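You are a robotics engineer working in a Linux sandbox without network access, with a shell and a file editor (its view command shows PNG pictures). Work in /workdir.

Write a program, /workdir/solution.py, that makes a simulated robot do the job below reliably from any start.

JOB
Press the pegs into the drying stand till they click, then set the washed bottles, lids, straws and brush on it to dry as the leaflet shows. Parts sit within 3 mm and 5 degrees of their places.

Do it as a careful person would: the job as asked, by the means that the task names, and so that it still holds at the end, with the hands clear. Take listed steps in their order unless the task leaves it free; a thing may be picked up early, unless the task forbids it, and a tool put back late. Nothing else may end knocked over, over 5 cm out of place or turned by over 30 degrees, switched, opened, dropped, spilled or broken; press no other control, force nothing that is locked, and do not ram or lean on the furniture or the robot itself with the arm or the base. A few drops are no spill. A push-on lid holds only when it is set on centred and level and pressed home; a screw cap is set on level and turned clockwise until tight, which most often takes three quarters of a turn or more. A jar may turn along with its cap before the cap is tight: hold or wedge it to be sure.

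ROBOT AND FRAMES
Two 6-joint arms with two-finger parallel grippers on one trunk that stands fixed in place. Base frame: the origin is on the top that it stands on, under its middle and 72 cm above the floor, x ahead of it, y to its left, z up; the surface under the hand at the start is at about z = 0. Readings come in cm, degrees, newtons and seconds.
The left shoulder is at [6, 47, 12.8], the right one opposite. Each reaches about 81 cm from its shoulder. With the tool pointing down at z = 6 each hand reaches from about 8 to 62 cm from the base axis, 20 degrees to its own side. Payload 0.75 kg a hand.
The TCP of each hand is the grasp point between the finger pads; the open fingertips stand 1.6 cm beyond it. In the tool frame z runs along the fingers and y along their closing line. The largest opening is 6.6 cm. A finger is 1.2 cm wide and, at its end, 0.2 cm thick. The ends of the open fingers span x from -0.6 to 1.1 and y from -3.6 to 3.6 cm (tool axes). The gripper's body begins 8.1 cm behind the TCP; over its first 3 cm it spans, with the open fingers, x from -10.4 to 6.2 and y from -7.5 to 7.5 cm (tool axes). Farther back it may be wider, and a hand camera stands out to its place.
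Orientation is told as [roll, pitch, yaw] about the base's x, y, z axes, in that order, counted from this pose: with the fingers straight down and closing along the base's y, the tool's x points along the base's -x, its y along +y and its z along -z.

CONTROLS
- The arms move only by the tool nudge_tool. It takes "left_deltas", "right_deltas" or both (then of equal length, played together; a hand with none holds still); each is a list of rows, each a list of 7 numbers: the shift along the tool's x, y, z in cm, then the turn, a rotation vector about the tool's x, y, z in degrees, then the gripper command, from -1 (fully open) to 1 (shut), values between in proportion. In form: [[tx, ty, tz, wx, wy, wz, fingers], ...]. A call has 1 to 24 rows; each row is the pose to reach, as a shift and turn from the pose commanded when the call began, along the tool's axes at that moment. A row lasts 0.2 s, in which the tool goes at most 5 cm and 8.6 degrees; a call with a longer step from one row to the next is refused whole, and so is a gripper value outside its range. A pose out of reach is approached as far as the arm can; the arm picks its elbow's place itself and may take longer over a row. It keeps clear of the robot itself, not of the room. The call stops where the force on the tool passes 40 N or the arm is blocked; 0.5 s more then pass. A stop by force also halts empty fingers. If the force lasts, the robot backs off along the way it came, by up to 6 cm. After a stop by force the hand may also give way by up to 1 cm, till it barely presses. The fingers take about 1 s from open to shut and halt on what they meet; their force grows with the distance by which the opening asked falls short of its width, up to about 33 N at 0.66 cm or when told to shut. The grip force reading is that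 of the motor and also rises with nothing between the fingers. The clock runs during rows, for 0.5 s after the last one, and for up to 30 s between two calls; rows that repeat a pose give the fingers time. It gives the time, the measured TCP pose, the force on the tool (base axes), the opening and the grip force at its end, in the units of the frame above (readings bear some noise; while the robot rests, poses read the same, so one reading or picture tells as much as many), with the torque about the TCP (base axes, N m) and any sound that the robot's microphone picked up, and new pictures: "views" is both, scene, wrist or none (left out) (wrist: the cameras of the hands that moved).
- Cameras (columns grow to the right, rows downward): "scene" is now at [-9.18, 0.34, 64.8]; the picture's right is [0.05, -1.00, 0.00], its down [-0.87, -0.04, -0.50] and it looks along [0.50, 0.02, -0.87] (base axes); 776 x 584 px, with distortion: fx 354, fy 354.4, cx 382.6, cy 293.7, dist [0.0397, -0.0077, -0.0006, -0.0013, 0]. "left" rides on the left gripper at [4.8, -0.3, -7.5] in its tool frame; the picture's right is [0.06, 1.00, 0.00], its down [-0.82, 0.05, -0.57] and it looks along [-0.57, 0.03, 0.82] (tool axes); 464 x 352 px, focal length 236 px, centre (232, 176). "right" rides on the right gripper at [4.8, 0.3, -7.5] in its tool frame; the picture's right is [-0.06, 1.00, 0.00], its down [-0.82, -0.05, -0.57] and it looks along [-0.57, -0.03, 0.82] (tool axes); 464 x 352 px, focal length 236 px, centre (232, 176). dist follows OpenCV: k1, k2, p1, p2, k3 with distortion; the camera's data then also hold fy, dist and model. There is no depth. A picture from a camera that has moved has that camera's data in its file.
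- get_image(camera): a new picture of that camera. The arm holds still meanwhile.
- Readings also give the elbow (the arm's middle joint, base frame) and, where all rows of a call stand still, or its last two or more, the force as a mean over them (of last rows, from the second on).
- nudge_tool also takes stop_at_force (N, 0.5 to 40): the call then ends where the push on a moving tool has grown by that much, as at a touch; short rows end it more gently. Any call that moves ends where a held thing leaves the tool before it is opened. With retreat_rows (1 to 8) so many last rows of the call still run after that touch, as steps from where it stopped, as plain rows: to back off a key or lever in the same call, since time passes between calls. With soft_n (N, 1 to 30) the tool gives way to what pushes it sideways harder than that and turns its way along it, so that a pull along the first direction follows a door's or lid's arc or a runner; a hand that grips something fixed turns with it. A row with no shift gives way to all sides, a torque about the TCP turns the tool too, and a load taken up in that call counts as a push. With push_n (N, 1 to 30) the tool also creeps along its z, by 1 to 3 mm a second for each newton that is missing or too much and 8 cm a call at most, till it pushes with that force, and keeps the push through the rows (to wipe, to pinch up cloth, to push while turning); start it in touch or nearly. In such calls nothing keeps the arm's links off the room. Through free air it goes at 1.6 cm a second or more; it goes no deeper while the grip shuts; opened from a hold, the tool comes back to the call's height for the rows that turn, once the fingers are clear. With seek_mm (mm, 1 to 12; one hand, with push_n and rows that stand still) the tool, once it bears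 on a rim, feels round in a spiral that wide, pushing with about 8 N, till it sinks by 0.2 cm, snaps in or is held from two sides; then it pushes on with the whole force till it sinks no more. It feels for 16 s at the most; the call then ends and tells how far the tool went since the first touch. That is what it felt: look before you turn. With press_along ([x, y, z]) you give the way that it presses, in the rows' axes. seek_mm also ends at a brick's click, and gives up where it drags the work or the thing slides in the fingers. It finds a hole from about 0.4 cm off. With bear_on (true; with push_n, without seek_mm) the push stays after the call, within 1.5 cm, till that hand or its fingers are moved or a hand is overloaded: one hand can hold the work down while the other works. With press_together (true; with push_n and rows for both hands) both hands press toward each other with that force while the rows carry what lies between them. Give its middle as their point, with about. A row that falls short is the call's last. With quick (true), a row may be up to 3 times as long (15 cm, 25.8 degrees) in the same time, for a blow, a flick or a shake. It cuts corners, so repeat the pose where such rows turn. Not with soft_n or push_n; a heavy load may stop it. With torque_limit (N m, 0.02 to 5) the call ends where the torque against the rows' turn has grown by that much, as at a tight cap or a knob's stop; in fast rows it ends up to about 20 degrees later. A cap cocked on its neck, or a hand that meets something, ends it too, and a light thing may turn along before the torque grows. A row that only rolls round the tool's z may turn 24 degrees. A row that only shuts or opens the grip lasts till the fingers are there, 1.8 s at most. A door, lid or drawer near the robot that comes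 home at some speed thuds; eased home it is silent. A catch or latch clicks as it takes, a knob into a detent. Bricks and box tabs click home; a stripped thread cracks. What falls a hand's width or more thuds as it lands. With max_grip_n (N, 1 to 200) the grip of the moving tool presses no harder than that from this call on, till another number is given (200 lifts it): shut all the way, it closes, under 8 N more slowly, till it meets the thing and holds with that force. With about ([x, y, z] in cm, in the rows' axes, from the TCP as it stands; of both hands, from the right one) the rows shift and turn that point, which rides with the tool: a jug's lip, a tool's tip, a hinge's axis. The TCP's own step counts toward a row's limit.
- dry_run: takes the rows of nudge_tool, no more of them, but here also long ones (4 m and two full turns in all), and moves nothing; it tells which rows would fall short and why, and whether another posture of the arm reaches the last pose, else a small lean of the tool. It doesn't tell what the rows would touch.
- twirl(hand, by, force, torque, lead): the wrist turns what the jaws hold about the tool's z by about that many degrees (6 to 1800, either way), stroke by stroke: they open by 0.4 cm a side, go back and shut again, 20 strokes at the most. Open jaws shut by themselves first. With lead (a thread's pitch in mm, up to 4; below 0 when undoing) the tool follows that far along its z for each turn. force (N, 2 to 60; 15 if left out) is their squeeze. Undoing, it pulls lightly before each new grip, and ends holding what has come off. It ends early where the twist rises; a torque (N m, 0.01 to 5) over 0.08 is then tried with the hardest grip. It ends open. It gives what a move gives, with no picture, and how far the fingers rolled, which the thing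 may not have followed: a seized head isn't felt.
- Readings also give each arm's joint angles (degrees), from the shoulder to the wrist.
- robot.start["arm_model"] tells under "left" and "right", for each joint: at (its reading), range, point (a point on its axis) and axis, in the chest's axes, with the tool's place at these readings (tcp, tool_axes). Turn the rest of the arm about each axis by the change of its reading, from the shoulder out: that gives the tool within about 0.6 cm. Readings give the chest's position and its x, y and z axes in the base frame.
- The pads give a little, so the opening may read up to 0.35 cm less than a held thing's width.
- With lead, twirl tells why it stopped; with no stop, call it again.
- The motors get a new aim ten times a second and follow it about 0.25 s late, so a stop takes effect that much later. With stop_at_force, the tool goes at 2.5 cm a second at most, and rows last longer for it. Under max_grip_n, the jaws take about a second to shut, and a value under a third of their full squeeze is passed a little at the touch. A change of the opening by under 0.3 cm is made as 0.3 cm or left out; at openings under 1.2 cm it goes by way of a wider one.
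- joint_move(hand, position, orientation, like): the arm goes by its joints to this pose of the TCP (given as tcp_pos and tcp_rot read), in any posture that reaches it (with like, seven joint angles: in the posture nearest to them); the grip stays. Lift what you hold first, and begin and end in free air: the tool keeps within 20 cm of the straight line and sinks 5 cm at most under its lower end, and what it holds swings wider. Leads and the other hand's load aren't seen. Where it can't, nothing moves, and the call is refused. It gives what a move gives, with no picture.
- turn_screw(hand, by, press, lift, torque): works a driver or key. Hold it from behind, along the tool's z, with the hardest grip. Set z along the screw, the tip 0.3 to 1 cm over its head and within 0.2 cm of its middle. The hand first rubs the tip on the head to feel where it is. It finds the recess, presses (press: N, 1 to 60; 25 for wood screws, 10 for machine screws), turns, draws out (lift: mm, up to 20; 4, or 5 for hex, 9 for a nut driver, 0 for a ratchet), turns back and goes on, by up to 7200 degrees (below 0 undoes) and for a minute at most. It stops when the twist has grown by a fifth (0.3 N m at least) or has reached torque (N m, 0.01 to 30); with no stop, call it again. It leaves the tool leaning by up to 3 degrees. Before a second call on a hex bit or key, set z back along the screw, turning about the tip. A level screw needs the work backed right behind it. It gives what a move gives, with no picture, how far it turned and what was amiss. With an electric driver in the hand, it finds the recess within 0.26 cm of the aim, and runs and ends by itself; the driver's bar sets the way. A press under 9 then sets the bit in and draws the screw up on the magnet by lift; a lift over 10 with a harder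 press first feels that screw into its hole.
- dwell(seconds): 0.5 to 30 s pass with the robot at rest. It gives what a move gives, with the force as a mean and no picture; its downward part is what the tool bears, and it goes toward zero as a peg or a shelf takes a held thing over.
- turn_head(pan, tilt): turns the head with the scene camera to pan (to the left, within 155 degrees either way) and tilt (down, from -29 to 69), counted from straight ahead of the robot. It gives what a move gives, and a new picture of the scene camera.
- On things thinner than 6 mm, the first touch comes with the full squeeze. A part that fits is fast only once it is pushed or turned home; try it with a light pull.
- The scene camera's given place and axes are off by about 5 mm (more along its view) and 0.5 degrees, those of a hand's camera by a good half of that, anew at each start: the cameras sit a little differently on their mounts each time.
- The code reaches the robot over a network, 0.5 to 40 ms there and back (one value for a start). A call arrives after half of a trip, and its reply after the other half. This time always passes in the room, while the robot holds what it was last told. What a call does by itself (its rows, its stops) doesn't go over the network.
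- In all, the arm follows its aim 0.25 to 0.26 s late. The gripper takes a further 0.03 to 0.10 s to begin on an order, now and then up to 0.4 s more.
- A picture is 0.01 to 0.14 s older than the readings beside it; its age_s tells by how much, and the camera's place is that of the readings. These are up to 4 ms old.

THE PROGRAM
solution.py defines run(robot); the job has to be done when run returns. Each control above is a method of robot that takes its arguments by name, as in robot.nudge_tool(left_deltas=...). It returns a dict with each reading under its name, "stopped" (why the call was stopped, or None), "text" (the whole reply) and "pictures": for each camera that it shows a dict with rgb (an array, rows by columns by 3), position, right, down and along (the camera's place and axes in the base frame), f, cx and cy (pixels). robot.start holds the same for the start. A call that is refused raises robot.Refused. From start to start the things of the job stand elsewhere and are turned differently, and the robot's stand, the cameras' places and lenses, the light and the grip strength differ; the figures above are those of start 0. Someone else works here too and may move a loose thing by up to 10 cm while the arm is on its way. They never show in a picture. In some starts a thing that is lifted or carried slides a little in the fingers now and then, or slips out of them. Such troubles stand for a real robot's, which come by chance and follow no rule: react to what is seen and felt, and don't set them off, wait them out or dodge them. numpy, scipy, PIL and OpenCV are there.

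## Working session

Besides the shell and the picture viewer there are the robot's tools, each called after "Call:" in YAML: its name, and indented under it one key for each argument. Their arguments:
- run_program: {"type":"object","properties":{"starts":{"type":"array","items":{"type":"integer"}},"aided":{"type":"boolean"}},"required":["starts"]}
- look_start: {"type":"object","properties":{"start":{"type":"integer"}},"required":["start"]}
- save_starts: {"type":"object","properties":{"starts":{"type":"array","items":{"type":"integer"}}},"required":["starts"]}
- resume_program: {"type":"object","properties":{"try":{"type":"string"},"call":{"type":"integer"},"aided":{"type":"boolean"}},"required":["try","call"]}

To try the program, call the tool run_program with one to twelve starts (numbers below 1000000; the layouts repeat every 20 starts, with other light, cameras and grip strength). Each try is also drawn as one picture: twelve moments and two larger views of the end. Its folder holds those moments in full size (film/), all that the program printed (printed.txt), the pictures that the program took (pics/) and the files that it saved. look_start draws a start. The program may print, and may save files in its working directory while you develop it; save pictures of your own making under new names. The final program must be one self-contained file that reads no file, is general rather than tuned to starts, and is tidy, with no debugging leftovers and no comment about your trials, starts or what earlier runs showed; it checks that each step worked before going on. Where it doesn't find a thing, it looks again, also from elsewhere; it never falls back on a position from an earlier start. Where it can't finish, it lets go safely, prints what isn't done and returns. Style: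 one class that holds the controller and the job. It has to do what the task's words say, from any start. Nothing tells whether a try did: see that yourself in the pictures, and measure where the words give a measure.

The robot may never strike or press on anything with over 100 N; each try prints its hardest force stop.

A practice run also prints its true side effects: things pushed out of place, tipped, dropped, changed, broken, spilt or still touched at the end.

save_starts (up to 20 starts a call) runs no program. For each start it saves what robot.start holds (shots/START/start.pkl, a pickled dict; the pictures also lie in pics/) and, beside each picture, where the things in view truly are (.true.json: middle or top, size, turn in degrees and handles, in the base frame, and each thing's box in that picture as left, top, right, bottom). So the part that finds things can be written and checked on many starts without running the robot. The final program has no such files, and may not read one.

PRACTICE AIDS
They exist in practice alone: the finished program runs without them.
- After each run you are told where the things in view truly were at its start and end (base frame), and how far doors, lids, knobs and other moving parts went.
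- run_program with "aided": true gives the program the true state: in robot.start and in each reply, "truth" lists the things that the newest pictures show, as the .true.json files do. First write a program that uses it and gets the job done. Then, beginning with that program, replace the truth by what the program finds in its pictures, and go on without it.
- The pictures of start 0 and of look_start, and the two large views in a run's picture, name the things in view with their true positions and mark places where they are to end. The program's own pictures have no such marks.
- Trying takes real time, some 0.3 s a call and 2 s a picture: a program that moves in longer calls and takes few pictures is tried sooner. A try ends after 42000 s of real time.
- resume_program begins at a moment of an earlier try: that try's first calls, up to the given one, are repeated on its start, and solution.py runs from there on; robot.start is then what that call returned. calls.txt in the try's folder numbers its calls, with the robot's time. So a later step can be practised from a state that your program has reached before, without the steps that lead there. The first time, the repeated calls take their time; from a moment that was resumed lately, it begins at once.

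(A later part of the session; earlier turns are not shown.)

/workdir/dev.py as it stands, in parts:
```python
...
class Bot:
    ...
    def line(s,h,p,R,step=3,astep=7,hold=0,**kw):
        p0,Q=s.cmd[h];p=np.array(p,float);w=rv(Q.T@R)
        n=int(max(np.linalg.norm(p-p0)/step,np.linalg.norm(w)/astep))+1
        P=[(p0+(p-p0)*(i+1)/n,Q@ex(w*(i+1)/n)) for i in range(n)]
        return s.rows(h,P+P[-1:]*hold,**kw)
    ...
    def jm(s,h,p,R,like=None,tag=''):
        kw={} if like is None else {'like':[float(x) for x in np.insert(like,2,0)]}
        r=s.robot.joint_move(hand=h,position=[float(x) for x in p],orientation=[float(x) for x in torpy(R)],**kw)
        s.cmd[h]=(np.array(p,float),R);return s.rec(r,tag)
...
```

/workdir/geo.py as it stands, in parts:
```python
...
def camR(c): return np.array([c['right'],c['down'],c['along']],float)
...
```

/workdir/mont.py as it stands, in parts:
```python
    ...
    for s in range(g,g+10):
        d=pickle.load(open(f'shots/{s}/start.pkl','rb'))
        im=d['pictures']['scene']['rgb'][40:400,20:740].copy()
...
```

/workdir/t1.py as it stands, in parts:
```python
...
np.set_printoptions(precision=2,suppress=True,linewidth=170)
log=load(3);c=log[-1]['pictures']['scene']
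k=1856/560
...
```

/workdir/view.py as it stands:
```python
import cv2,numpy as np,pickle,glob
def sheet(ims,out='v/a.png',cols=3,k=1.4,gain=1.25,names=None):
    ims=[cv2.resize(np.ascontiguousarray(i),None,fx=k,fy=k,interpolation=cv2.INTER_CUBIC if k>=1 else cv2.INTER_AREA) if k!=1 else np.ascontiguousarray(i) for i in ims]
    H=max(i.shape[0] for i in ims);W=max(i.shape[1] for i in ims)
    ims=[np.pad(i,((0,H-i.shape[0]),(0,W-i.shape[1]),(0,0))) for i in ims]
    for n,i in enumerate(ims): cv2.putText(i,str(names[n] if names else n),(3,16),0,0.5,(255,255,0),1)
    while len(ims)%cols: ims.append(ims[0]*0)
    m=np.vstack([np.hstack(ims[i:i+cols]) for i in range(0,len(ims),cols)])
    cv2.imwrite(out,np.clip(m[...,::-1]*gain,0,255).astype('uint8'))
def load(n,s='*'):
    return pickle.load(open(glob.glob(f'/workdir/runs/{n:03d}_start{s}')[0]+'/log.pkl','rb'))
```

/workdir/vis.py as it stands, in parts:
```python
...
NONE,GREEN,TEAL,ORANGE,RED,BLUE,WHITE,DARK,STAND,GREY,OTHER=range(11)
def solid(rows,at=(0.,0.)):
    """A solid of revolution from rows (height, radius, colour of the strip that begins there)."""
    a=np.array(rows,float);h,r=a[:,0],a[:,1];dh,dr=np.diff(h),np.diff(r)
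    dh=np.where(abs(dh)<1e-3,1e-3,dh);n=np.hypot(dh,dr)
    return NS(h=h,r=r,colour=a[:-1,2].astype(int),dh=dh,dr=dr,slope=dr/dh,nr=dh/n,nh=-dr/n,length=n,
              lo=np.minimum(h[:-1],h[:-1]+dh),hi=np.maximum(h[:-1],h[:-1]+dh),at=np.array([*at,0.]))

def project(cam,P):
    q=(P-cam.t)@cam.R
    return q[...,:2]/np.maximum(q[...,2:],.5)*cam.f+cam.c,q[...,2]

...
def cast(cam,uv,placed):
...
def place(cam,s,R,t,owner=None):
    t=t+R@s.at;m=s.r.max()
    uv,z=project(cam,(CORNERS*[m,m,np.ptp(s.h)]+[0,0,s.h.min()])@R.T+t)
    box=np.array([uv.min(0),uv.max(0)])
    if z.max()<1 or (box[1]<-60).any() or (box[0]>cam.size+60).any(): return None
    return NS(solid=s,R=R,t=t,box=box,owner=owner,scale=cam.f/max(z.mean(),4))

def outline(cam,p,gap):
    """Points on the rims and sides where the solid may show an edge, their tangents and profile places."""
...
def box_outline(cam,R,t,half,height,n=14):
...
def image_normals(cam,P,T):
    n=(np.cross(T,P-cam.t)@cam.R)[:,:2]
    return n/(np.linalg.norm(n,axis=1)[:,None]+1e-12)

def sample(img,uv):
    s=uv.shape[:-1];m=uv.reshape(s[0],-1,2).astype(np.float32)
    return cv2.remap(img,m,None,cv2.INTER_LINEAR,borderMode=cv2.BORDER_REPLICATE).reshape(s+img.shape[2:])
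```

View /workdir/v/a.png

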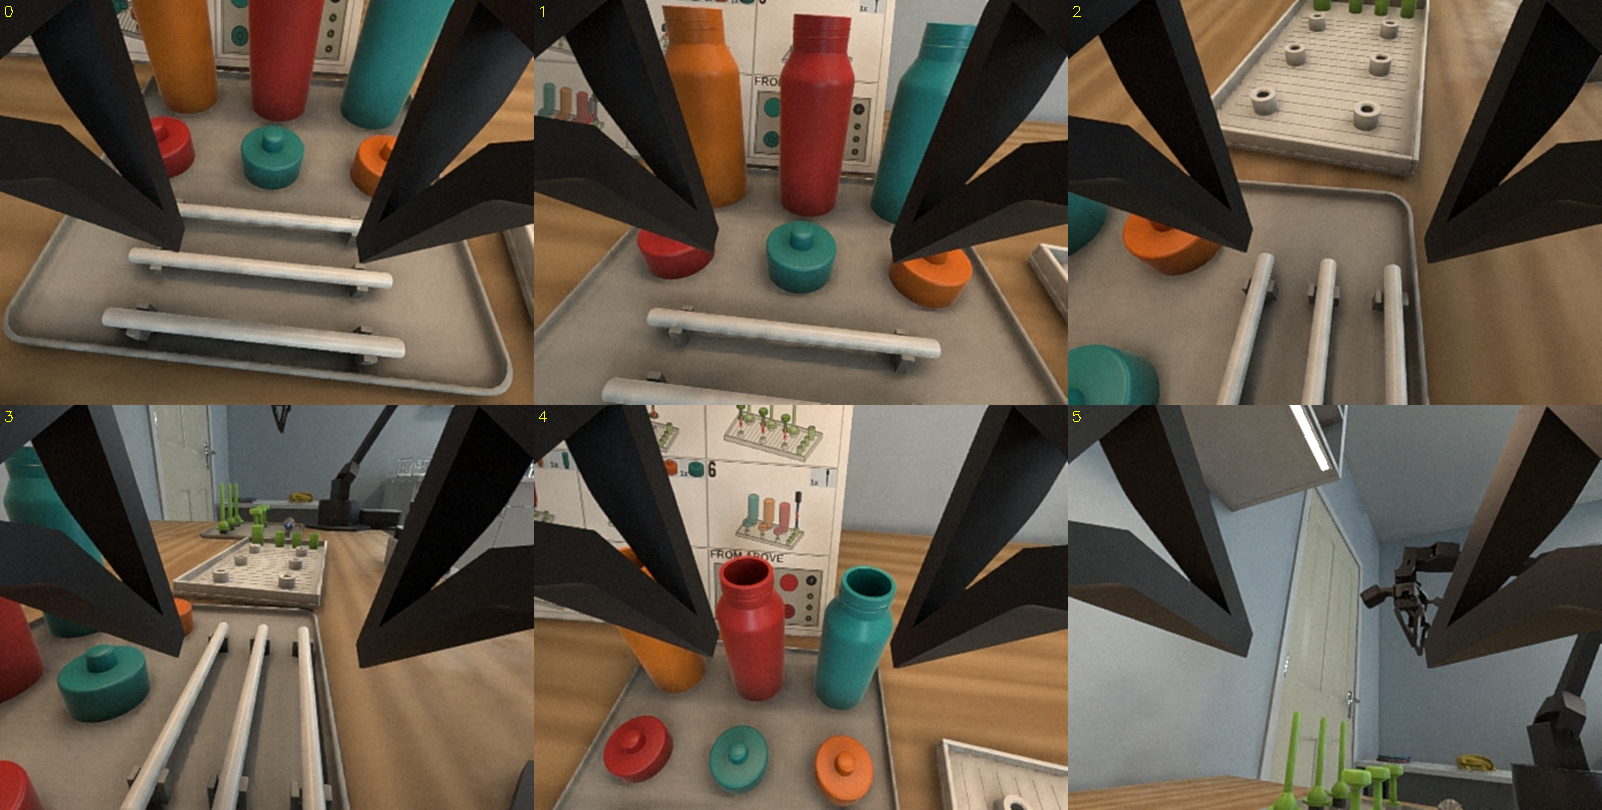

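```bash
cd /workdir; cat >> vis.py <<'E'

# For each colour: a mix of red, green and blue that falls at the edge of such a thing, then hue range and least saturation.
MIX={GREEN:(-.5,1,-.5),TEAL:(-1,.5,.5),ORANGE:(.55,0,-1),RED:(.6,-1.1,.5),BLUE:(-.5,-.5,1),WHITE:(.1,.3,.6),DARK:(-.3,-.5,-.2),STAND:(-.65,0,1)}
HUES={GREEN:(92,36,.36),TEAL:(176,20,.42),ORANGE:(26,15,.70),RED:(356,14,.5),BLUE:(220,18,.52)}
def develop(rgb):
    img=cv2.GaussianBlur(rgb.astype(np.float32),(0,0),.6)
    hsv=cv2.cvtColor(img,cv2.COLOR_RGB2HSV);hue,sat,val=cv2.split(hsv)
    member={}
    for c,(mid,half,least) in HUES.items():
        off=abs((hue-mid+180)%360-180)
        member[c]=np.clip((half-off)/6+.5,0,1)*np.clip((sat-least)/.12+.5,0,1)*np.clip((val*sat-10)/8,0,1)
    member[STAND]=np.clip((.36-sat)/.12+.5,0,1)*np.clip((val-45)/20,0,1)
    member[WHITE]=member[STAND]
    level={c:img@np.float32(m) for c,m in MIX.items()}
    return NS(level=level,member=member,val=val)

def find_edges(cam,uv,n,colour,reach):
    """Offset along the outward normal to the nearest good edge, and whether there is one."""
    off=np.zeros(len(uv));good=np.zeros(len(uv),bool)
    s=np.arange(-np.ceil(reach.max())-3,np.ceil(reach.max())+3.1,.5)
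    for c in np.unique(colour):
        i=np.flatnonzero(colour==c);line=uv[i,None]+s[:,None]*n[i,None];side=n[i,None,::-1]*[1,-1]*.6
        get=lambda im:(sample(im,line+side)+sample(im,line-side))/2
        v=get(cam.image.level[c]);val=get(cam.image.val);fall=v[:,:-4]-v[:,4:];g=fall[:,2:-2]
        if c==DARK: gate=np.clip((.75-val[:,1:-7]/val[:,7:-1].clip(1))/.15,0,1)
        else:
            m=get(cam.image.member[c]);gate=np.maximum(m[:,1:-7],m[:,:-8])
            if c==WHITE: gate=gate*np.clip((val[:,1:-7]/val[:,7:-1].clip(1)-1.06)/.1,0,1)
            elif c!=ORANGE: gate=gate*(1-m[:,8:]*.8)
            if c!=STAND: gate=gate*np.clip((v[:,1:-7]-v[:,8:])/(abs(v[:,1:-7])+5)/(.15 if c==WHITE else .5),0,1)
        at=s[4:-4];peak=(g>=fall[:,1:-3])&(g>=fall[:,3:-1])&(g>2.5)&(gate>.35)&(abs(at)<=reach[i,None])
        score=peak*np.sqrt(g.clip(0))*gate*np.exp(-.5*(at/reach[i,None])**2*2)
        k=score.argmax(1);row=np.arange(len(i));a,b,d=(fall[row,k+j] for j in(0,2,4))
        off[i]=at[k]+np.clip((a-d)/np.minimum(2*(a+d-2*b),-1e-6),-.5,.5);good[i]=score[row,k]>0
    return off,good

def contours(cam,placed,wanted,gap=4.):
    """Edges that the model predicts between a colour that can be found and anything else."""
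    out=[(k,)+outline(cam,p,gap) for k,p in enumerate(placed) if p.owner in wanted]
    if not out: return None
    which=np.hstack([np.full(len(o[3]),o[0]) for o in out]);P,T=(np.vstack([o[j] for o in out]) for j in(1,2));W=np.hstack([o[3] for o in out])
    uv,z=project(cam,P);m=(z>2)&((uv>4)&(uv<cam.size-5)).all(1)
    which,P,T,W,uv,z=(a[m] for a in(which,P,T,W,uv,z));n=image_normals(cam,P,T)
    if not len(P): return None
    depth,col=(a.reshape(4,-1) for a in cast(cam,np.vstack([uv+k*n for k in(-.1,.1,-1.6,1.6)]),placed))
    rank=np.array([0,3,3,2,3,3,1,4,0,0,0]);flip=rank[col[1]]>rank[col[0]]
    inner=np.where(flip,col[1],col[0]);far_in=np.where(flip,col[3],col[2]);far_out=np.where(flip,col[2],col[3])
    m=(col[0]!=col[1])&(rank[inner]>0)&(far_in==inner)&(far_out!=inner)&(abs(depth[:2].min(0)-z)<.45)&(col!=OTHER).all(0)
    n=np.where(flip[:,None],-n,n)
    return NS(which=which[m],P=P[m],n=n[m],colour=inner[m],W=W[m])
E
cat > shapes.py <<'E'
from vis import *
G0=dict(sx0=-10.9,sdx=8.4,sy1=4.55,sy0=-4.05,sz=1.6,sr=.9,shr=.43,sch=.13,tx=12.2,ty0=-5.8,tdy=3.3,by=5.0,tz=3.2,tr=.88,thr=.44,tch=.22,bz=4.8,br=1.2,bhr=.66,bch=.25,hx=15.5,hy=8.5,hz=1.5,
 p_d0=1.5,p_d1=1.9,p_dr=2.0,p_c0=2.3,p_cr=1.35,p_c1=3.3,p_r=.47,p_top=12.,
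 m_f0=1.2,m_f1=1.45,m_fr=.8,m_r=.4,m_h0=5.1,m_hr=1.55,m_top=6.2,
 b_r=2.6,b_s0=10.6,b_s1=12.2,b_nr=1.75,b_top=14.,
 l_r=2.25,l_h=2.1,l_kr=.65,l_top=3.3,s_r=.4,s_l=14.,h_r=.6,h_l=12.5,h_c=.3)
def build(g):
    g=NS(**g);S={}
    def tube(r,z,hr,ch,c): return [(.3,0,c),(.3,r,c),(z,r,c),(z,hr+ch,c),(z-ch,hr,DARK),(.35,hr,DARK),(.35,0,DARK)]
    S['stand']=[solid(tube(g.sr,g.sz,g.shr,g.sch,GREY),(g.sx0+i*g.sdx,y)) for y in(g.sy1,g.sy0) for i in range(3)]+[solid(tube(g.tr,g.tz,g.thr,g.tch,GREEN),(g.tx,g.ty0+i*g.tdy)) for i in range(3)]+[solid(tube(g.br,g.bz,g.bhr,g.bch,GREEN),(g.tx,g.by))]
    one=lambda c,rows:[solid([(h,r,c) for h,r in rows])]
    S['tall']=one(GREEN,[(g.p_d0,0),(g.p_d0,g.p_dr),(g.p_d1,g.p_dr),(g.p_d1,g.p_cr),(g.p_c0,g.p_cr),(g.p_c1,g.p_r),(g.p_top-.1,g.p_r),(g.p_top,g.p_r-.1),(g.p_top,0)])
    S['mush']=one(GREEN,[(g.m_f0,0),(g.m_f0,g.m_fr),(g.m_f1,g.m_fr),(g.m_f1,g.m_r),(g.m_h0,g.m_r),(g.m_h0,g.m_hr),(g.m_top,g.m_hr),(g.m_top,0)])
    for n,c in(('teal',TEAL),('orange',ORANGE),('red',RED)):
        S[n+' bottle']=one(c,[(0,0),(0,g.b_r-.15),(.15,g.b_r),(g.b_s0,g.b_r),(g.b_s1,g.b_nr),(g.b_top,g.b_nr),(g.b_top,0)])
        S[n+' lid']=one(c,[(0,0),(0,g.l_r),(g.l_h-.12,g.l_r),(g.l_h,g.l_r-.12),(g.l_h,g.l_kr),(g.l_top-.1,g.l_kr),(g.l_top,g.l_kr-.1),(g.l_top,0)])
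    S['straw']=one(WHITE,[(-g.s_l/2,0),(-g.s_l/2,g.s_r),(g.s_l/2,g.s_r),(g.s_l/2,0)])
    S['brush']=one(BLUE,[(0,0),(0,g.h_r-g.h_c),(g.h_c,g.h_r),(g.h_l-g.h_c,g.h_r),(g.h_l,g.h_r-g.h_c),(g.h_l,0)])
    return S
E
cat > t2.py <<'E'
from view import *
ims=[]
for s in range(20):
    d=pickle.load(open(f'shots/{s}/start.pkl','rb'))
    ims.append(d['pictures']['right']['rgb'][90:170,110:370])
log=load(4);P=[r['pictures']['right']['rgb'] for r in log if r['tag'] in('stand','tray','shut','half')]
def grid(i):
    i=np.clip(cv2.resize(i,None,fx=1.5,fy=1.5)*2.0,0,255).astype('uint8')
    for x in range(0,464,50): cv2.line(i,(int(x*1.5),0),(int(x*1.5),600),(0,90,255),1);cv2.putText(i,str(x),(int(x*1.5),35),0,.4,(255,0,0))
    for y in range(0,352,50): cv2.line(i,(0,int(y*1.5)),(800,int(y*1.5)),(0,90,255),1);cv2.putText(i,str(y),(0,int(y*1.5)),0,.4,(255,0,0))
    return i
sheet([grid(P[5]),grid(P[-1])],cols=2,k=1,gain=1)
sheet(ims[:12],out='v/b.png',cols=4,k=1.3)
E
python3 t2.py
```

```text
(no output)
```

View /workdir/v/a.png

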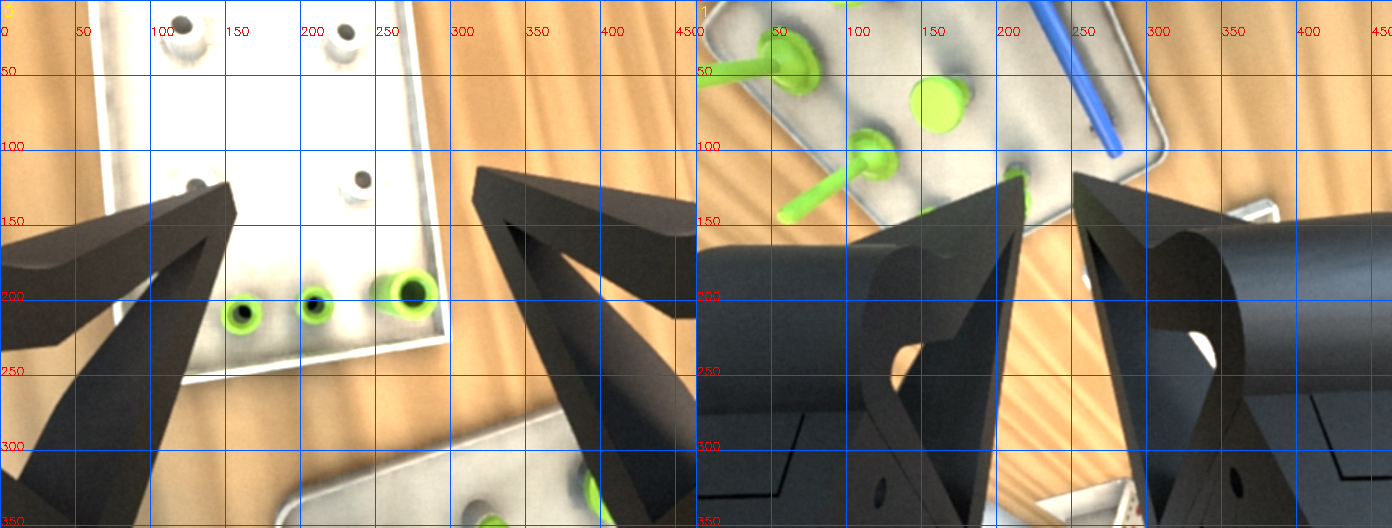

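View /workdir/v/b.png

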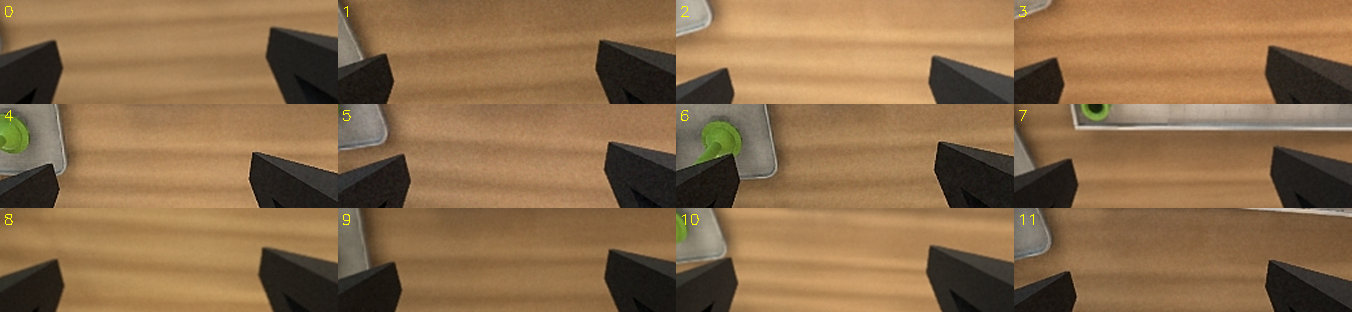

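```bash
cd /workdir; cat > calib.py <<'E'
import json,sys,time
from view import *; from kin import *; from shapes import *
np.set_printoptions(precision=2,suppress=True,linewidth=170)
def ex(w): return cv2.Rodrigues(np.array(w,float))[0]
def lg(R): return cv2.Rodrigues(R)[0].ravel()
def mkcam(p,name):
    rgb=p['rgb'];f=np.array([p['f'],p.get('fy',p['f'])]);c=np.array([p['cx'],p['cy']])
    if 'dist' in p: rgb=cv2.undistort(rgb,K(p),np.array(p['dist'],float))
    u,_,v=np.linalg.svd(camR(p).T)
    return NS(R=u@v,t=np.array(p['position'],float),f=f,c=c,size=np.array(rgb.shape[1::-1]),rgb=rgb,name=name,image=None,mask=None)
def bodies_from_truth(s):
    T=json.load(open(f'shots/{s%20}/pics/000_scene.true.json'))['things'];B=[]
    for x in T:
        c=np.array(x['centre'],float);n=x['name'];R=np.eye(3);y=x['yaw']
        if 'stand' in n: k='stand';R=rz(y);c[2]=0
        elif 'tall' in n: k='tall';c[2]=.6
        elif 'mush' in n: k='mush';c[2]=.6
        elif 'lid' in n: k=n.split()[0]+' lid';c[2]=.4
        elif 'bottle' in n: k=n.split()[0]+' bottle';c[2]=.4
        elif 'straw' in n: k='straw';R=rz(y)@rx(-90)
        else: k='brush';R=rz(y)@ry(-94);c=c-R[:,2]*9.3
        B.append(NS(kind=k,R=R,t=c))
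    m=[b for b in B if b.kind=='mush']
    if len(m)==2: m.sort(key=lambda b:-b.t[1]);B.append(NS(kind='mush',R=np.eye(3),t=2*m[1].t-m[0].t))
    return B
def fmask(cam):
    m=np.zeros((352,464),np.uint8)
    for poly in([(-5,155),(165,108),(175,150),(112,360),(-5,360)],[(470,135),(305,98),(298,145),(400,360),(470,360)]):
        p=np.array(poly)
        if cam.name=='left': p[:,0]=464-p[:,0]
        cv2.fillPoly(m,[p],1)
    return m
def observe(cam,B,S,g,gap=4):
    placed=[]
    for i,b in enumerate(B):
        for j,s in enumerate(S[b.kind]):
            p=place(cam,s,b.R,b.t,i)
            if p: p.j=j;placed.append(p)
    c=contours(cam,placed,range(len(B)),gap)
    c.owner=np.array([p.owner for p in placed])[c.which];c.j=np.array([p.j for p in placed])[c.which]
    i=[b.kind for b in B].index('stand');P,T,W=box_outline(cam,B[i].R,B[i].t,(g['hx'],g['hy']),g['hz'],24)
    n=image_normals(cam,P,T);uv,z=project(cam,P);uv0,_=project(cam,P*.98+.02*(B[i].t+[0,0,.7]));n*=np.sign(((uv-uv0)*n).sum(1))[:,None]
    m=(z>2)&((uv>4)&(uv<cam.size-5)).all(1)&(cast(cam,uv,placed)[1]==0)
    for k,v in dict(P=P,n=n,W=W,colour=np.full(len(P),STAND),owner=np.full(len(P),i),j=np.full(len(P),-1),which=np.full(len(P),-1)).items(): setattr(c,k,np.concatenate([getattr(c,k),v[m]]))
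    if cam.mask is not None:
        uv=project(cam,c.P)[0].astype(int);m=cam.mask[uv[:,1],uv[:,0]]==0
        c=NS(**{k:v[m] for k,v in vars(c).items()})
    return c
def grad(cam,P,n):
    q=(P-cam.t)@cam.R;a=n*cam.f/q[:,2:]
    return np.c_[a,-(a*q[:,:2]).sum(1)/q[:,2]]@cam.R.T
def shift_search(cam,c,rad):
    uv=project(cam,c.P)[0];d=np.stack(np.meshgrid(*[np.arange(-rad,rad+1,1.5)]*2),-1).reshape(-1,2);sc=np.zeros(len(d))
    for col in np.unique(c.colour):
        i=np.flatnonzero(c.colour==col)[::2];p=uv[i,None]+d;n=c.n[i,None]*2.2
        im=cam.image.member[col] if col not in(DARK,WHITE) else np.log(cam.image.val+10)*(1 if col==WHITE else -.7)
        sc+=(sample(im,p-n)-sample(im,p+n)).clip(-.3,1).sum(0)
    return d[sc.argmax()]
def fit_cam(cam,B,S,g,rad=40):
    R0_,t0=cam.R.copy(),cam.t.copy()
    c=observe(cam,B,S,g);d=shift_search(cam,c,rad)
    cam.R=cam.R@ex([d[1]/cam.f[1],-d[0]/cam.f[0],0])
    for reach in(14,12,9,7,5,4,3,2.5):
        c=observe(cam,B,S,g);uv=project(cam,c.P)[0];off,good=find_edges(cam,uv,c.n,c.colour,np.full(len(uv),reach))
        G=grad(cam,c.P,c.n);J=-np.c_[G,np.cross(c.P-cam.t,G)];x=np.zeros(6)
        Pi=np.diag(1/np.array([1.5]*3+[.08]*3)**2);x0=np.r_[cam.t-t0,lg(cam.R@R0_.T)]
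        for it in range(5):
            w=good/(1+((off-J@x)/(reach/4))**2)/(reach/2)**2
            x=np.linalg.solve(J.T@(J*w[:,None])+Pi,J.T@(w*off)-Pi@x0)
        cam.t=cam.t+x[:3];cam.R=ex(x[3:])@cam.R
    return (good&(abs(off)<1)).mean(),len(off)
def overlay(cam,c,off=None,good=None,k=2):
    im=cv2.resize(cam.rgb,None,fx=k,fy=k,interpolation=cv2.INTER_CUBIC);uv=project(cam,c.P)[0]
    for i,p in enumerate(uv):
        col=(255,0,255) if good is None else ((0,0,255) if good[i] and abs(off[i])<1 else (255,0,255) if good[i] else (255,255,0))
        cv2.circle(im,tuple(int(v*16) for v in (p+.5)*k-.5),16,col,-1,shift=4)
    return im
if __name__=='__main__':
    S=build(G0);D=[]
    for s in(0,5,9,14):
        log=load(5,s)+(load(4) if s==0 else []);B=bodies_from_truth(s);cams=[]
        for r in log:
            for n,p in r.get('pictures',{}).items():
                if (n=='scene')!=(r['tag']=='scene') or r['tag'] not in('scene','stand','ltray','rtray','tray'): continue
                cam=mkcam(p,n);cam.read=(cam.R.copy(),cam.t.copy());cam.image=develop(cam.rgb);cam.r={k:v for k,v in r.items() if k!='pictures'}
                if n!='scene': cam.mask=fmask(cam)
                t=time.time();q=fit_cam(cam,B,S,G0,40 if n!='scene' else 10);cam.image=None
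                print(s,n,r['tag'],'%.2f %d'%q,cam.t-cam.read[1],np.degrees(lg(cam.R@cam.read[0].T)),'%.2f'%(time.time()-t)) if s==0 else 0
                cams.append(cam)
        D.append(NS(s=s,B=B,cams=cams))
    pickle.dump(D,open('cal0.pkl','wb'))
E
python3 calib.py
```

```text
Traceback (most recent call last):
  File "/workdir/calib.py", line 87, in <module>
    t=time.time();q=fit_cam(cam,B,S,G0,40 if n!='scene' else 10);cam.image=None
                    ~~~~~~~^^^^^^^^^^^^^^^^^^^^^^^^^^^^^^^^^^^^^
  File "/workdir/calib.py", line 61, in fit_cam
    c=observe(cam,B,S,g);d=shift_search(cam,c,rad)
  File "/workdir/calib.py", line 39, in observe
    c=contours(cam,placed,range(len(B)),gap)
  File "/workdir/vis.py", line 114, in contours
    out=[(k,)+outline(cam,p,gap) for k,p in enumerate(placed) if p.owner in wanted]
              ~~~~~~~^^^^^^^^^^^
  File "/workdir/vis.py", line 48, in outline
    n=int(np.clip(2*np.pi*s.r[i]*p.scale/gap,10,48));phi=(np.arange(n)+.5)*2*np.pi/n
TypeError: only length-1 arrays can be converted to Python scalars
```

```bash
cd /workdir; sed -i 's/scale=cam.f\/max/scale=cam.f[0]\/max/' vis.py; python3 calib.py
```

```text
0 scene scene 0.83 806 [-0.52 -0.11  0.97] [ 0.12 -0.02 -0.05] 0.16
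0 left stand 0.72 289 [-0.1   0.23 -0.99] [-2.64  0.17  0.47] 0.11
0 left stand 0.68 333 [-0.12  0.35 -0.98] [-2.51 -0.96  1.39] 0.12
0 left stand 0.66 369 [-0.61  0.24 -0.59] [-2.35 -0.43  0.96] 0.12
0 left stand 0.63 95 [-0.23 -0.63 -0.46] [-0.21  1.01  1.54] 0.09
0 left stand 0.69 175 [-0.14 -0.5  -0.38] [-0.66  0.63  1.25] 0.10
0 left stand 0.59 111 [ 0.63 -0.11 -0.78] [-1.54  2.64  1.06] 0.08
0 left stand 0.61 472 [-0.06  0.09 -1.03] [-2.84 -0.08  0.74] 0.12
0 left stand 0.58 313 [-0.46  0.4  -1.13] [-2.89 -0.99  0.73] 0.12
0 left stand 0.43 262 [ 0.   -0.02 -0.1 ] [-0.72  1.11  1.06] 0.09
0 left stand 0.79 190 [ 0.27  0.2  -0.3 ] [-1.86 -0.28  1.57] 0.07
0 left ltray 0.76 384 [-0.17 -0.21  0.17] [-1.34  0.37  1.2 ] 0.09
0 left ltray 0.66 414 [-0.45 -0.09  0.18] [-1.79  0.4   0.67] 0.08
0 left ltray 0.62 256 [-0.12 -0.27  0.07] [-0.57  0.67  1.47] 0.13
0 left ltray 0.62 485 [0.12 0.07 0.19] [-0.02 -0.47  1.89] 0.17
0 left ltray 0.70 361 [-0.68  0.03 -0.06] [-1.74  0.13  0.1 ] 0.07
0 left ltray 0.66 331 [-0.2   0.01  0.14] [-1.71  0.39  0.24] 0.08
0 left ltray 0.50 222 [-0.48 -0.09 -0.01] [-1.31 -1.    0.4 ] 0.07
0 left ltray 0.72 348 [-0.52 -0.51  0.01] [-1.08  0.17  0.8 ] 0.09
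0 scene scene 0.83 806 [-0.54 -0.12  0.96] [ 0.13 -0.03 -0.05] 0.17
0 right rtray 0.66 247 [ 0.19  0.3  -0.01] [-0.93 -3.42 -0.36] 0.08
0 right rtray 0.99 190 [0.43 0.25 0.16] [-2.16 -2.28 -1.68] 0.05
0 right rtray 0.98 242 [0.38 0.26 0.16] [-2.12 -2.27 -1.17] 0.06
0 right rtray 0.62 368 [0.37 0.66 0.3 ] [ 0.78 -3.49 -0.04] 0.07
0 right rtray 0.90 310 [ 0.08  0.08 -0.12] [-1.6  -3.25 -1.44] 0.07
0 right rtray 0.66 627 [0.08 0.67 0.48] [-2.99 -0.53 -1.34] 0.20
0 right rtray 0.79 356 [ 0.26  0.22 -0.22] [-1.79 -3.3  -0.8 ] 0.09
0 right stand 0.65 239 [-0.55  0.68 -0.09] [ 2.02 -0.88  1.48] 0.10
0 right stand 0.45 366 [-0.11  0.87 -0.25] [ 0.84 -0.56  0.95] 0.13
0 right stand 0.52 208 [-1.03  0.61  0.22] [ 1.73 -3.    4.55] 0.11
0 right stand 0.68 314 [ 0.04  0.81 -0.69] [ 1.01 -1.5   0.31] 0.12
0 right stand 0.72 261 [ 0.24  0.61 -0.39] [ 1.13 -2.23 -0.66] 0.11
0 right stand 0.49 193 [-0.49  1.21 -0.17] [-1.42 -0.1  -0.31] 0.08
0 right stand 0.67 163 [0.1  1.32 0.15] [ 0.69 -2.87 -0.68] 0.08
0 right stand 0.59 217 [-0.88  1.18 -0.34] [-0.61 -4.04 -1.02] 0.09
0 right stand 0.68 325 [-0.09  0.86 -1.07] [-1.89 -4.75 -1.51] 0.10
0 right stand 0.59 299 [-0.37  0.65 -0.15] [ 2.02 -0.58  1.29] 0.09
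0 right stand 0.59 438 [ 0.24  0.97 -0.89] [ 0.65 -3.21 -0.6 ] 0.13
0 right tray 0.69 230 [0.21 0.98 0.09] [-0.95 -2.76 -0.21] 0.14
0 right tray 0.78 185 [ 0.2   0.63 -0.01] [-1.66 -2.93 -0.73] 0.08
0 right tray 0.69 359 [0.37 0.31 0.13] [-0.1  -3.39 -0.1 ] 0.08
0 right tray 0.73 340 [ 0.13  0.4  -0.52] [-1.26 -4.36 -0.86] 0.08
0 right tray 0.49 286 [0.24 1.02 0.09] [-1.78 -2.95 -0.39] 0.16
```

```bash
cd /workdir; cat > calib2.py <<'E'
from calib import *
import calib,sys
def batch(D,g,iters,names):
    for reach in iters:
        S=build(g);dS={}
        for k in names: dS[k]=build({**g,k:g[k]+1e-3})
        Hg=np.diag([1/(.03 if k in('hx','hy','p_top','m_top','b_top','b_r','l_r','l_top','s_l','bz','p_dr','m_hr') else .3)**2 for k in names]);bg=-Hg@np.array([g[k]-G0[k] for k in names]);back=[];st=[]
        for d in D:
            nb,nc,ng=len(d.B),len(d.cams),len(names);N=ng+6*nb+6*nc;H=np.zeros((N,N));b=np.zeros(N)
            if not hasattr(d,'B0'): d.B0=[(x.R.copy(),x.t.copy()) for x in d.B]
            for i,x in enumerate(d.B):
                sg=np.array({'stand':[.03,.03,.001,1e-4,1e-4,.006],'straw':[.04,.04,.04,.01,.01,.006],'brush':[.1,.1,.1,.02,.02,.02]}.get(x.kind,[.04,.04,.02,.003,.003,.001]))
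                if x.kind in('tall','mush'): sg=np.array([.05,.05,.02,.02,.02,.001])
                ix=ng+6*i+np.arange(6);H[ix,ix]+=1/sg**2;b[ix]-=np.r_[x.t-d.B0[i][1],lg(x.R@d.B0[i][0].T)]/sg**2
            for k,cam in enumerate(d.cams):
                cam.image=develop(cam.rgb);c=observe(cam,d.B,S,g,3);uv=project(cam,c.P)[0];off,good=find_edges(cam,uv,c.n,c.colour,np.full(len(uv),reach));cam.image=None
                G=grad(cam,c.P,c.n);J=np.zeros((len(uv),N));ix=ng+6*nb+6*k+np.arange(6);J[:,ix]=-np.c_[G,np.cross(c.P-cam.t,G)]
                sg=np.array([1.5]*3+[.08]*3);H[ix,ix]+=1/sg**2;b[ix]-=np.r_[cam.t-cam.read[1],lg(cam.R@cam.read[0].T)]/sg**2
                for o,j in set(zip(c.owner,c.j)):
                    m=np.flatnonzero((c.owner==o)&(c.j==j));x=d.B[o];J[m,ng+6*o:ng+6*o+6]=np.c_[G[m],np.cross(c.P[m]-x.t,G[m])]
                    Pl=(c.P[m]-x.t)@x.R;Gl=G[m]@x.R;W=c.W[m]
                    if j<0:
                        for a,kk in enumerate(('hx','hy')): J[m,names.index(kk)]=(W%2==a)*np.sign(Pl[:,a])*Gl[:,a]
                        J[m,names.index('hz')]=(W<2)*Gl[:,2];continue
                    s=S[x.kind][j];rad=(Pl-s.at)*[1,1,0];rad/=np.linalg.norm(rad,axis=1)[:,None]+1e-9;ar=np.arange(len(s.h))
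                    for a,kk in enumerate(names):
                        s2=dS[kk][x.kind][j]
                        J[m,a]=(np.interp(W,ar,s2.r-s.r)*(Gl*rad).sum(1)+np.interp(W,ar,s2.h-s.h)*Gl[:,2]+Gl@(s2.at-s.at))/1e-3
                w=good/(1+(off/(reach/4))**2)/(reach/2)**2;H+=J.T@(J*w[:,None]);b+=J.T@(w*off)
                cam.q=(good&(abs(off)<1)).mean();st.append(np.c_[c.colour,off,good])
            A=np.linalg.solve(H[ng:,ng:],np.c_[H[ng:,:ng],b[ng:]]);Hg=Hg+H[:ng,:ng]-H[:ng,ng:]@A[:,:ng];bg=bg+b[:ng]-H[:ng,ng:]@A[:,ng];back.append(A)
        xg=np.linalg.solve(Hg,bg)*1.3
        for k,v in zip(names,xg): g[k]=g[k]+v
        for d,A in zip(D,back):
            x=(A[:,-1]*1.3-A[:,:-1]@xg).reshape(-1,6)
            for o,v in zip(d.B+d.cams,x): o.t=o.t+v[:3];o.R=ex(v[3:])@o.R
        st=np.vstack(st);print(reach,[(int(c),'%.2f %.2f %.2f'%((m[:,2]*(abs(m[:,1])<1)).mean(),np.median(m[m[:,2]>0,1]),np.median(abs(m[m[:,2]>0,1])))) for c in np.unique(st[:,0]) for m in [st[st[:,0]==c]]],flush=True)
    sd=np.sqrt(np.diag(np.linalg.inv(Hg)));print(', '.join('%s=%.2f'%(k,g[k])+('?' if s>.03 else '') for k,s in zip(names,sd)))
if __name__=='__main__':
    D=pickle.load(open('cal0.pkl','rb'));g=dict(G0)
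    batch(D,g,[5,5,4,4,3,3,2.5,2,2,2],list(g));pickle.dump((D,g),open('cal1.pkl','wb'))
    for d in D: print(np.array([c.q for c in d.cams]))
E
time python3 calib2.py | tail -12
```

```text
3 [(1, '0.90 -0.01 0.22'), (2, '0.67 -0.08 0.21'), (3, '0.82 -0.05 0.22'), (4, '0.90 -0.01 0.22'), (5, '0.77 0.00 0.20'), (6, '0.93 -0.07 0.21'), (7, '0.90 -0.03 0.21'), (8, '0.84 0.06 0.20')]
3 [(1, '0.90 -0.01 0.20'), (2, '0.66 -0.08 0.20'), (3, '0.82 -0.05 0.21'), (4, '0.90 -0.02 0.21'), (5, '0.77 -0.01 0.17'), (6, '0.94 -0.07 0.19'), (7, '0.90 -0.04 0.19'), (8, '0.84 0.04 0.17')]
2.5 [(1, '0.90 -0.01 0.19'), (2, '0.67 -0.08 0.20'), (3, '0.82 -0.05 0.20'), (4, '0.90 -0.02 0.21'), (5, '0.78 -0.01 0.17'), (6, '0.94 -0.06 0.19'), (7, '0.90 -0.05 0.18'), (8, '0.84 0.03 0.18')]
2 [(1, '0.90 -0.00 0.18'), (2, '0.67 -0.07 0.19'), (3, '0.82 -0.05 0.19'), (4, '0.90 -0.02 0.20'), (5, '0.78 -0.02 0.16'), (6, '0.95 -0.06 0.18'), (7, '0.90 -0.05 0.17'), (8, '0.84 0.02 0.16')]
2 [(1, '0.90 -0.01 0.17'), (2, '0.66 -0.07 0.19'), (3, '0.82 -0.05 0.18'), (4, '0.90 -0.02 0.20'), (5, '0.78 -0.02 0.16'), (6, '0.95 -0.06 0.18'), (7, '0.90 -0.05 0.16'), (8, '0.82 0.02 0.15')]
2 [(1, '0.90 -0.01 0.17'), (2, '0.67 -0.07 0.20'), (3, '0.82 -0.05 0.18'), (4, '0.90 -0.02 0.20'), (5, '0.78 -0.02 0.16'), (6, '0.95 -0.05 0.17'), (7, '0.90 -0.05 0.16'), (8, '0.82 0.02 0.15')]
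sx0=-10.82, sdx=8.41, sy1=4.32, sy0=-4.29, sz=2.20, sr=1.00?, shr=0.51, sch=0.18, tx=12.41, ty0=-5.99, tdy=3.40, by=5.41, tz=3.74, tr=0.87, thr=0.42, tch=0.20, bz=4.75, br=1.17, bhr=0.64, bch=0.21, hx=15.48, hy=8.47, hz=1.94, p_d0=1.18, p_d1=1.55, p_dr=1.98, p_c0=2.04?, p_cr=1.33?, p_c1=3.20, p_r=0.48, p_top=11.88, m_f0=1.18, m_f1=1.54, m_fr=0.98, m_r=0.49, m_h0=5.15, m_hr=1.51, m_top=6.04, b_r=2.54, b_s0=10.51, b_s1=12.05, b_nr=1.77, b_top=13.92, l_r=2.20, l_h=2.16, l_kr=0.60, l_top=3.24, s_r=0.40, s_l=13.89, h_r=0.58, h_l=12.83?, h_c=0.24
[0.97 0.84 0.88 0.92 0.92 0.96 0.94 0.91 0.83 0.81 0.88 0.84 0.79 0.74 0.77 0.8  0.68 0.6  0.9  0.97 0.92 0.99 0.97 0.99 0.99 0.86 0.99 0.79 0.83 0.42 0.86 0.98 0.91
 0.92 0.9  0.92 0.82 0.88 0.77 0.87 0.98 0.98 0.9 ]
[0.96 0.58 0.88 0.92 0.84 0.98 0.92 0.87 0.91 0.89 0.92 0.84 0.78 0.79 0.75 0.81 0.73 0.58 0.94 0.96 0.89 0.92 0.95 0.99 0.99 0.91 0.99]
[0.98 0.85 0.27 0.91 0.26 0.92 0.88 0.86 0.87 0.31 0.49 0.83 0.76 0.51 0.73 0.73 0.59 0.47 0.91 0.97 0.88 0.99 0.97 0.96 0.98 0.86 0.93]
[0.97 0.81 0.85 0.92 0.93 0.97 0.94 0.86 0.84 0.89 0.89 0.87 0.8  0.24 0.76 0.88 0.73 0.62 0.95 0.97 0.92 1.   0.98 0.99 0.96 0.9  0.99]
real	0m35.353s
user	1m9.530s
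sys	0m0.673s
```

```bash
cd /workdir; cat > t3.py <<'E'
from calib2 import *
D,g=pickle.load(open('cal1.pkl','rb'));S=build(g)
for d in D:
    for cam in d.cams:
        if cam.q<.6:
            cam.R,cam.t=cam.read[0].copy(),cam.read[1].copy();cam.image=develop(cam.rgb);print(d.s,cam.q,fit_cam(cam,d.B,S,g));cam.image=None
G0.update({k:g[k] for k in g if k not in('hx','hy')})
batch(D,g,[3,3,2.5,2,2,2],list(g));pickle.dump((D,g),open('cal1.pkl','wb'))
ims=[]
for di,ci in((0,1),(0,12),(0,17),(2,17),(2,11),(0,25)):
    cam=D[di].cams[ci];cam.image=develop(cam.rgb);c=observe(cam,D[di].B,S,g);uv=project(cam,c.P)[0];off,good=find_edges(cam,uv,c.n,c.colour,np.full(len(uv),2.))
    ims.append(overlay(cam,c,off,good,k=1.3)[::-1,::-1])
sheet(ims,k=1)
E
python3 t3.py | tail -2
```

```text
2 [(1, '0.90 -0.01 0.17'), (2, '0.67 -0.07 0.19'), (3, '0.83 -0.04 0.19'), (4, '0.90 -0.02 0.19'), (5, '0.78 -0.02 0.15'), (6, '0.97 -0.05 0.18'), (7, '0.93 -0.05 0.16'), (8, '0.83 0.01 0.14')]
sx0=-10.82, sdx=8.41, sy1=4.32, sy0=-4.29, sz=2.16, sr=1.01?, shr=0.51, sch=0.17, tx=12.41, ty0=-5.99, tdy=3.40, by=5.41, tz=3.70, tr=0.87, thr=0.42, tch=0.20, bz=4.71, br=1.17, bhr=0.64, bch=0.21, hx=15.49, hy=8.47, hz=1.90, p_d0=1.11, p_d1=1.47, p_dr=1.98, p_c0=1.92?, p_cr=1.38?, p_c1=3.12, p_r=0.48, p_top=11.81, m_f0=1.11, m_f1=1.47, m_fr=0.98, m_r=0.49, m_h0=5.07, m_hr=1.52, m_top=5.96, b_r=2.54, b_s0=10.50, b_s1=12.03, b_nr=1.77, b_top=13.90, l_r=2.20, l_h=2.15, l_kr=0.62, l_top=3.20, s_r=0.40, s_l=13.84, h_r=0.58, h_l=12.85?, h_c=0.25
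```

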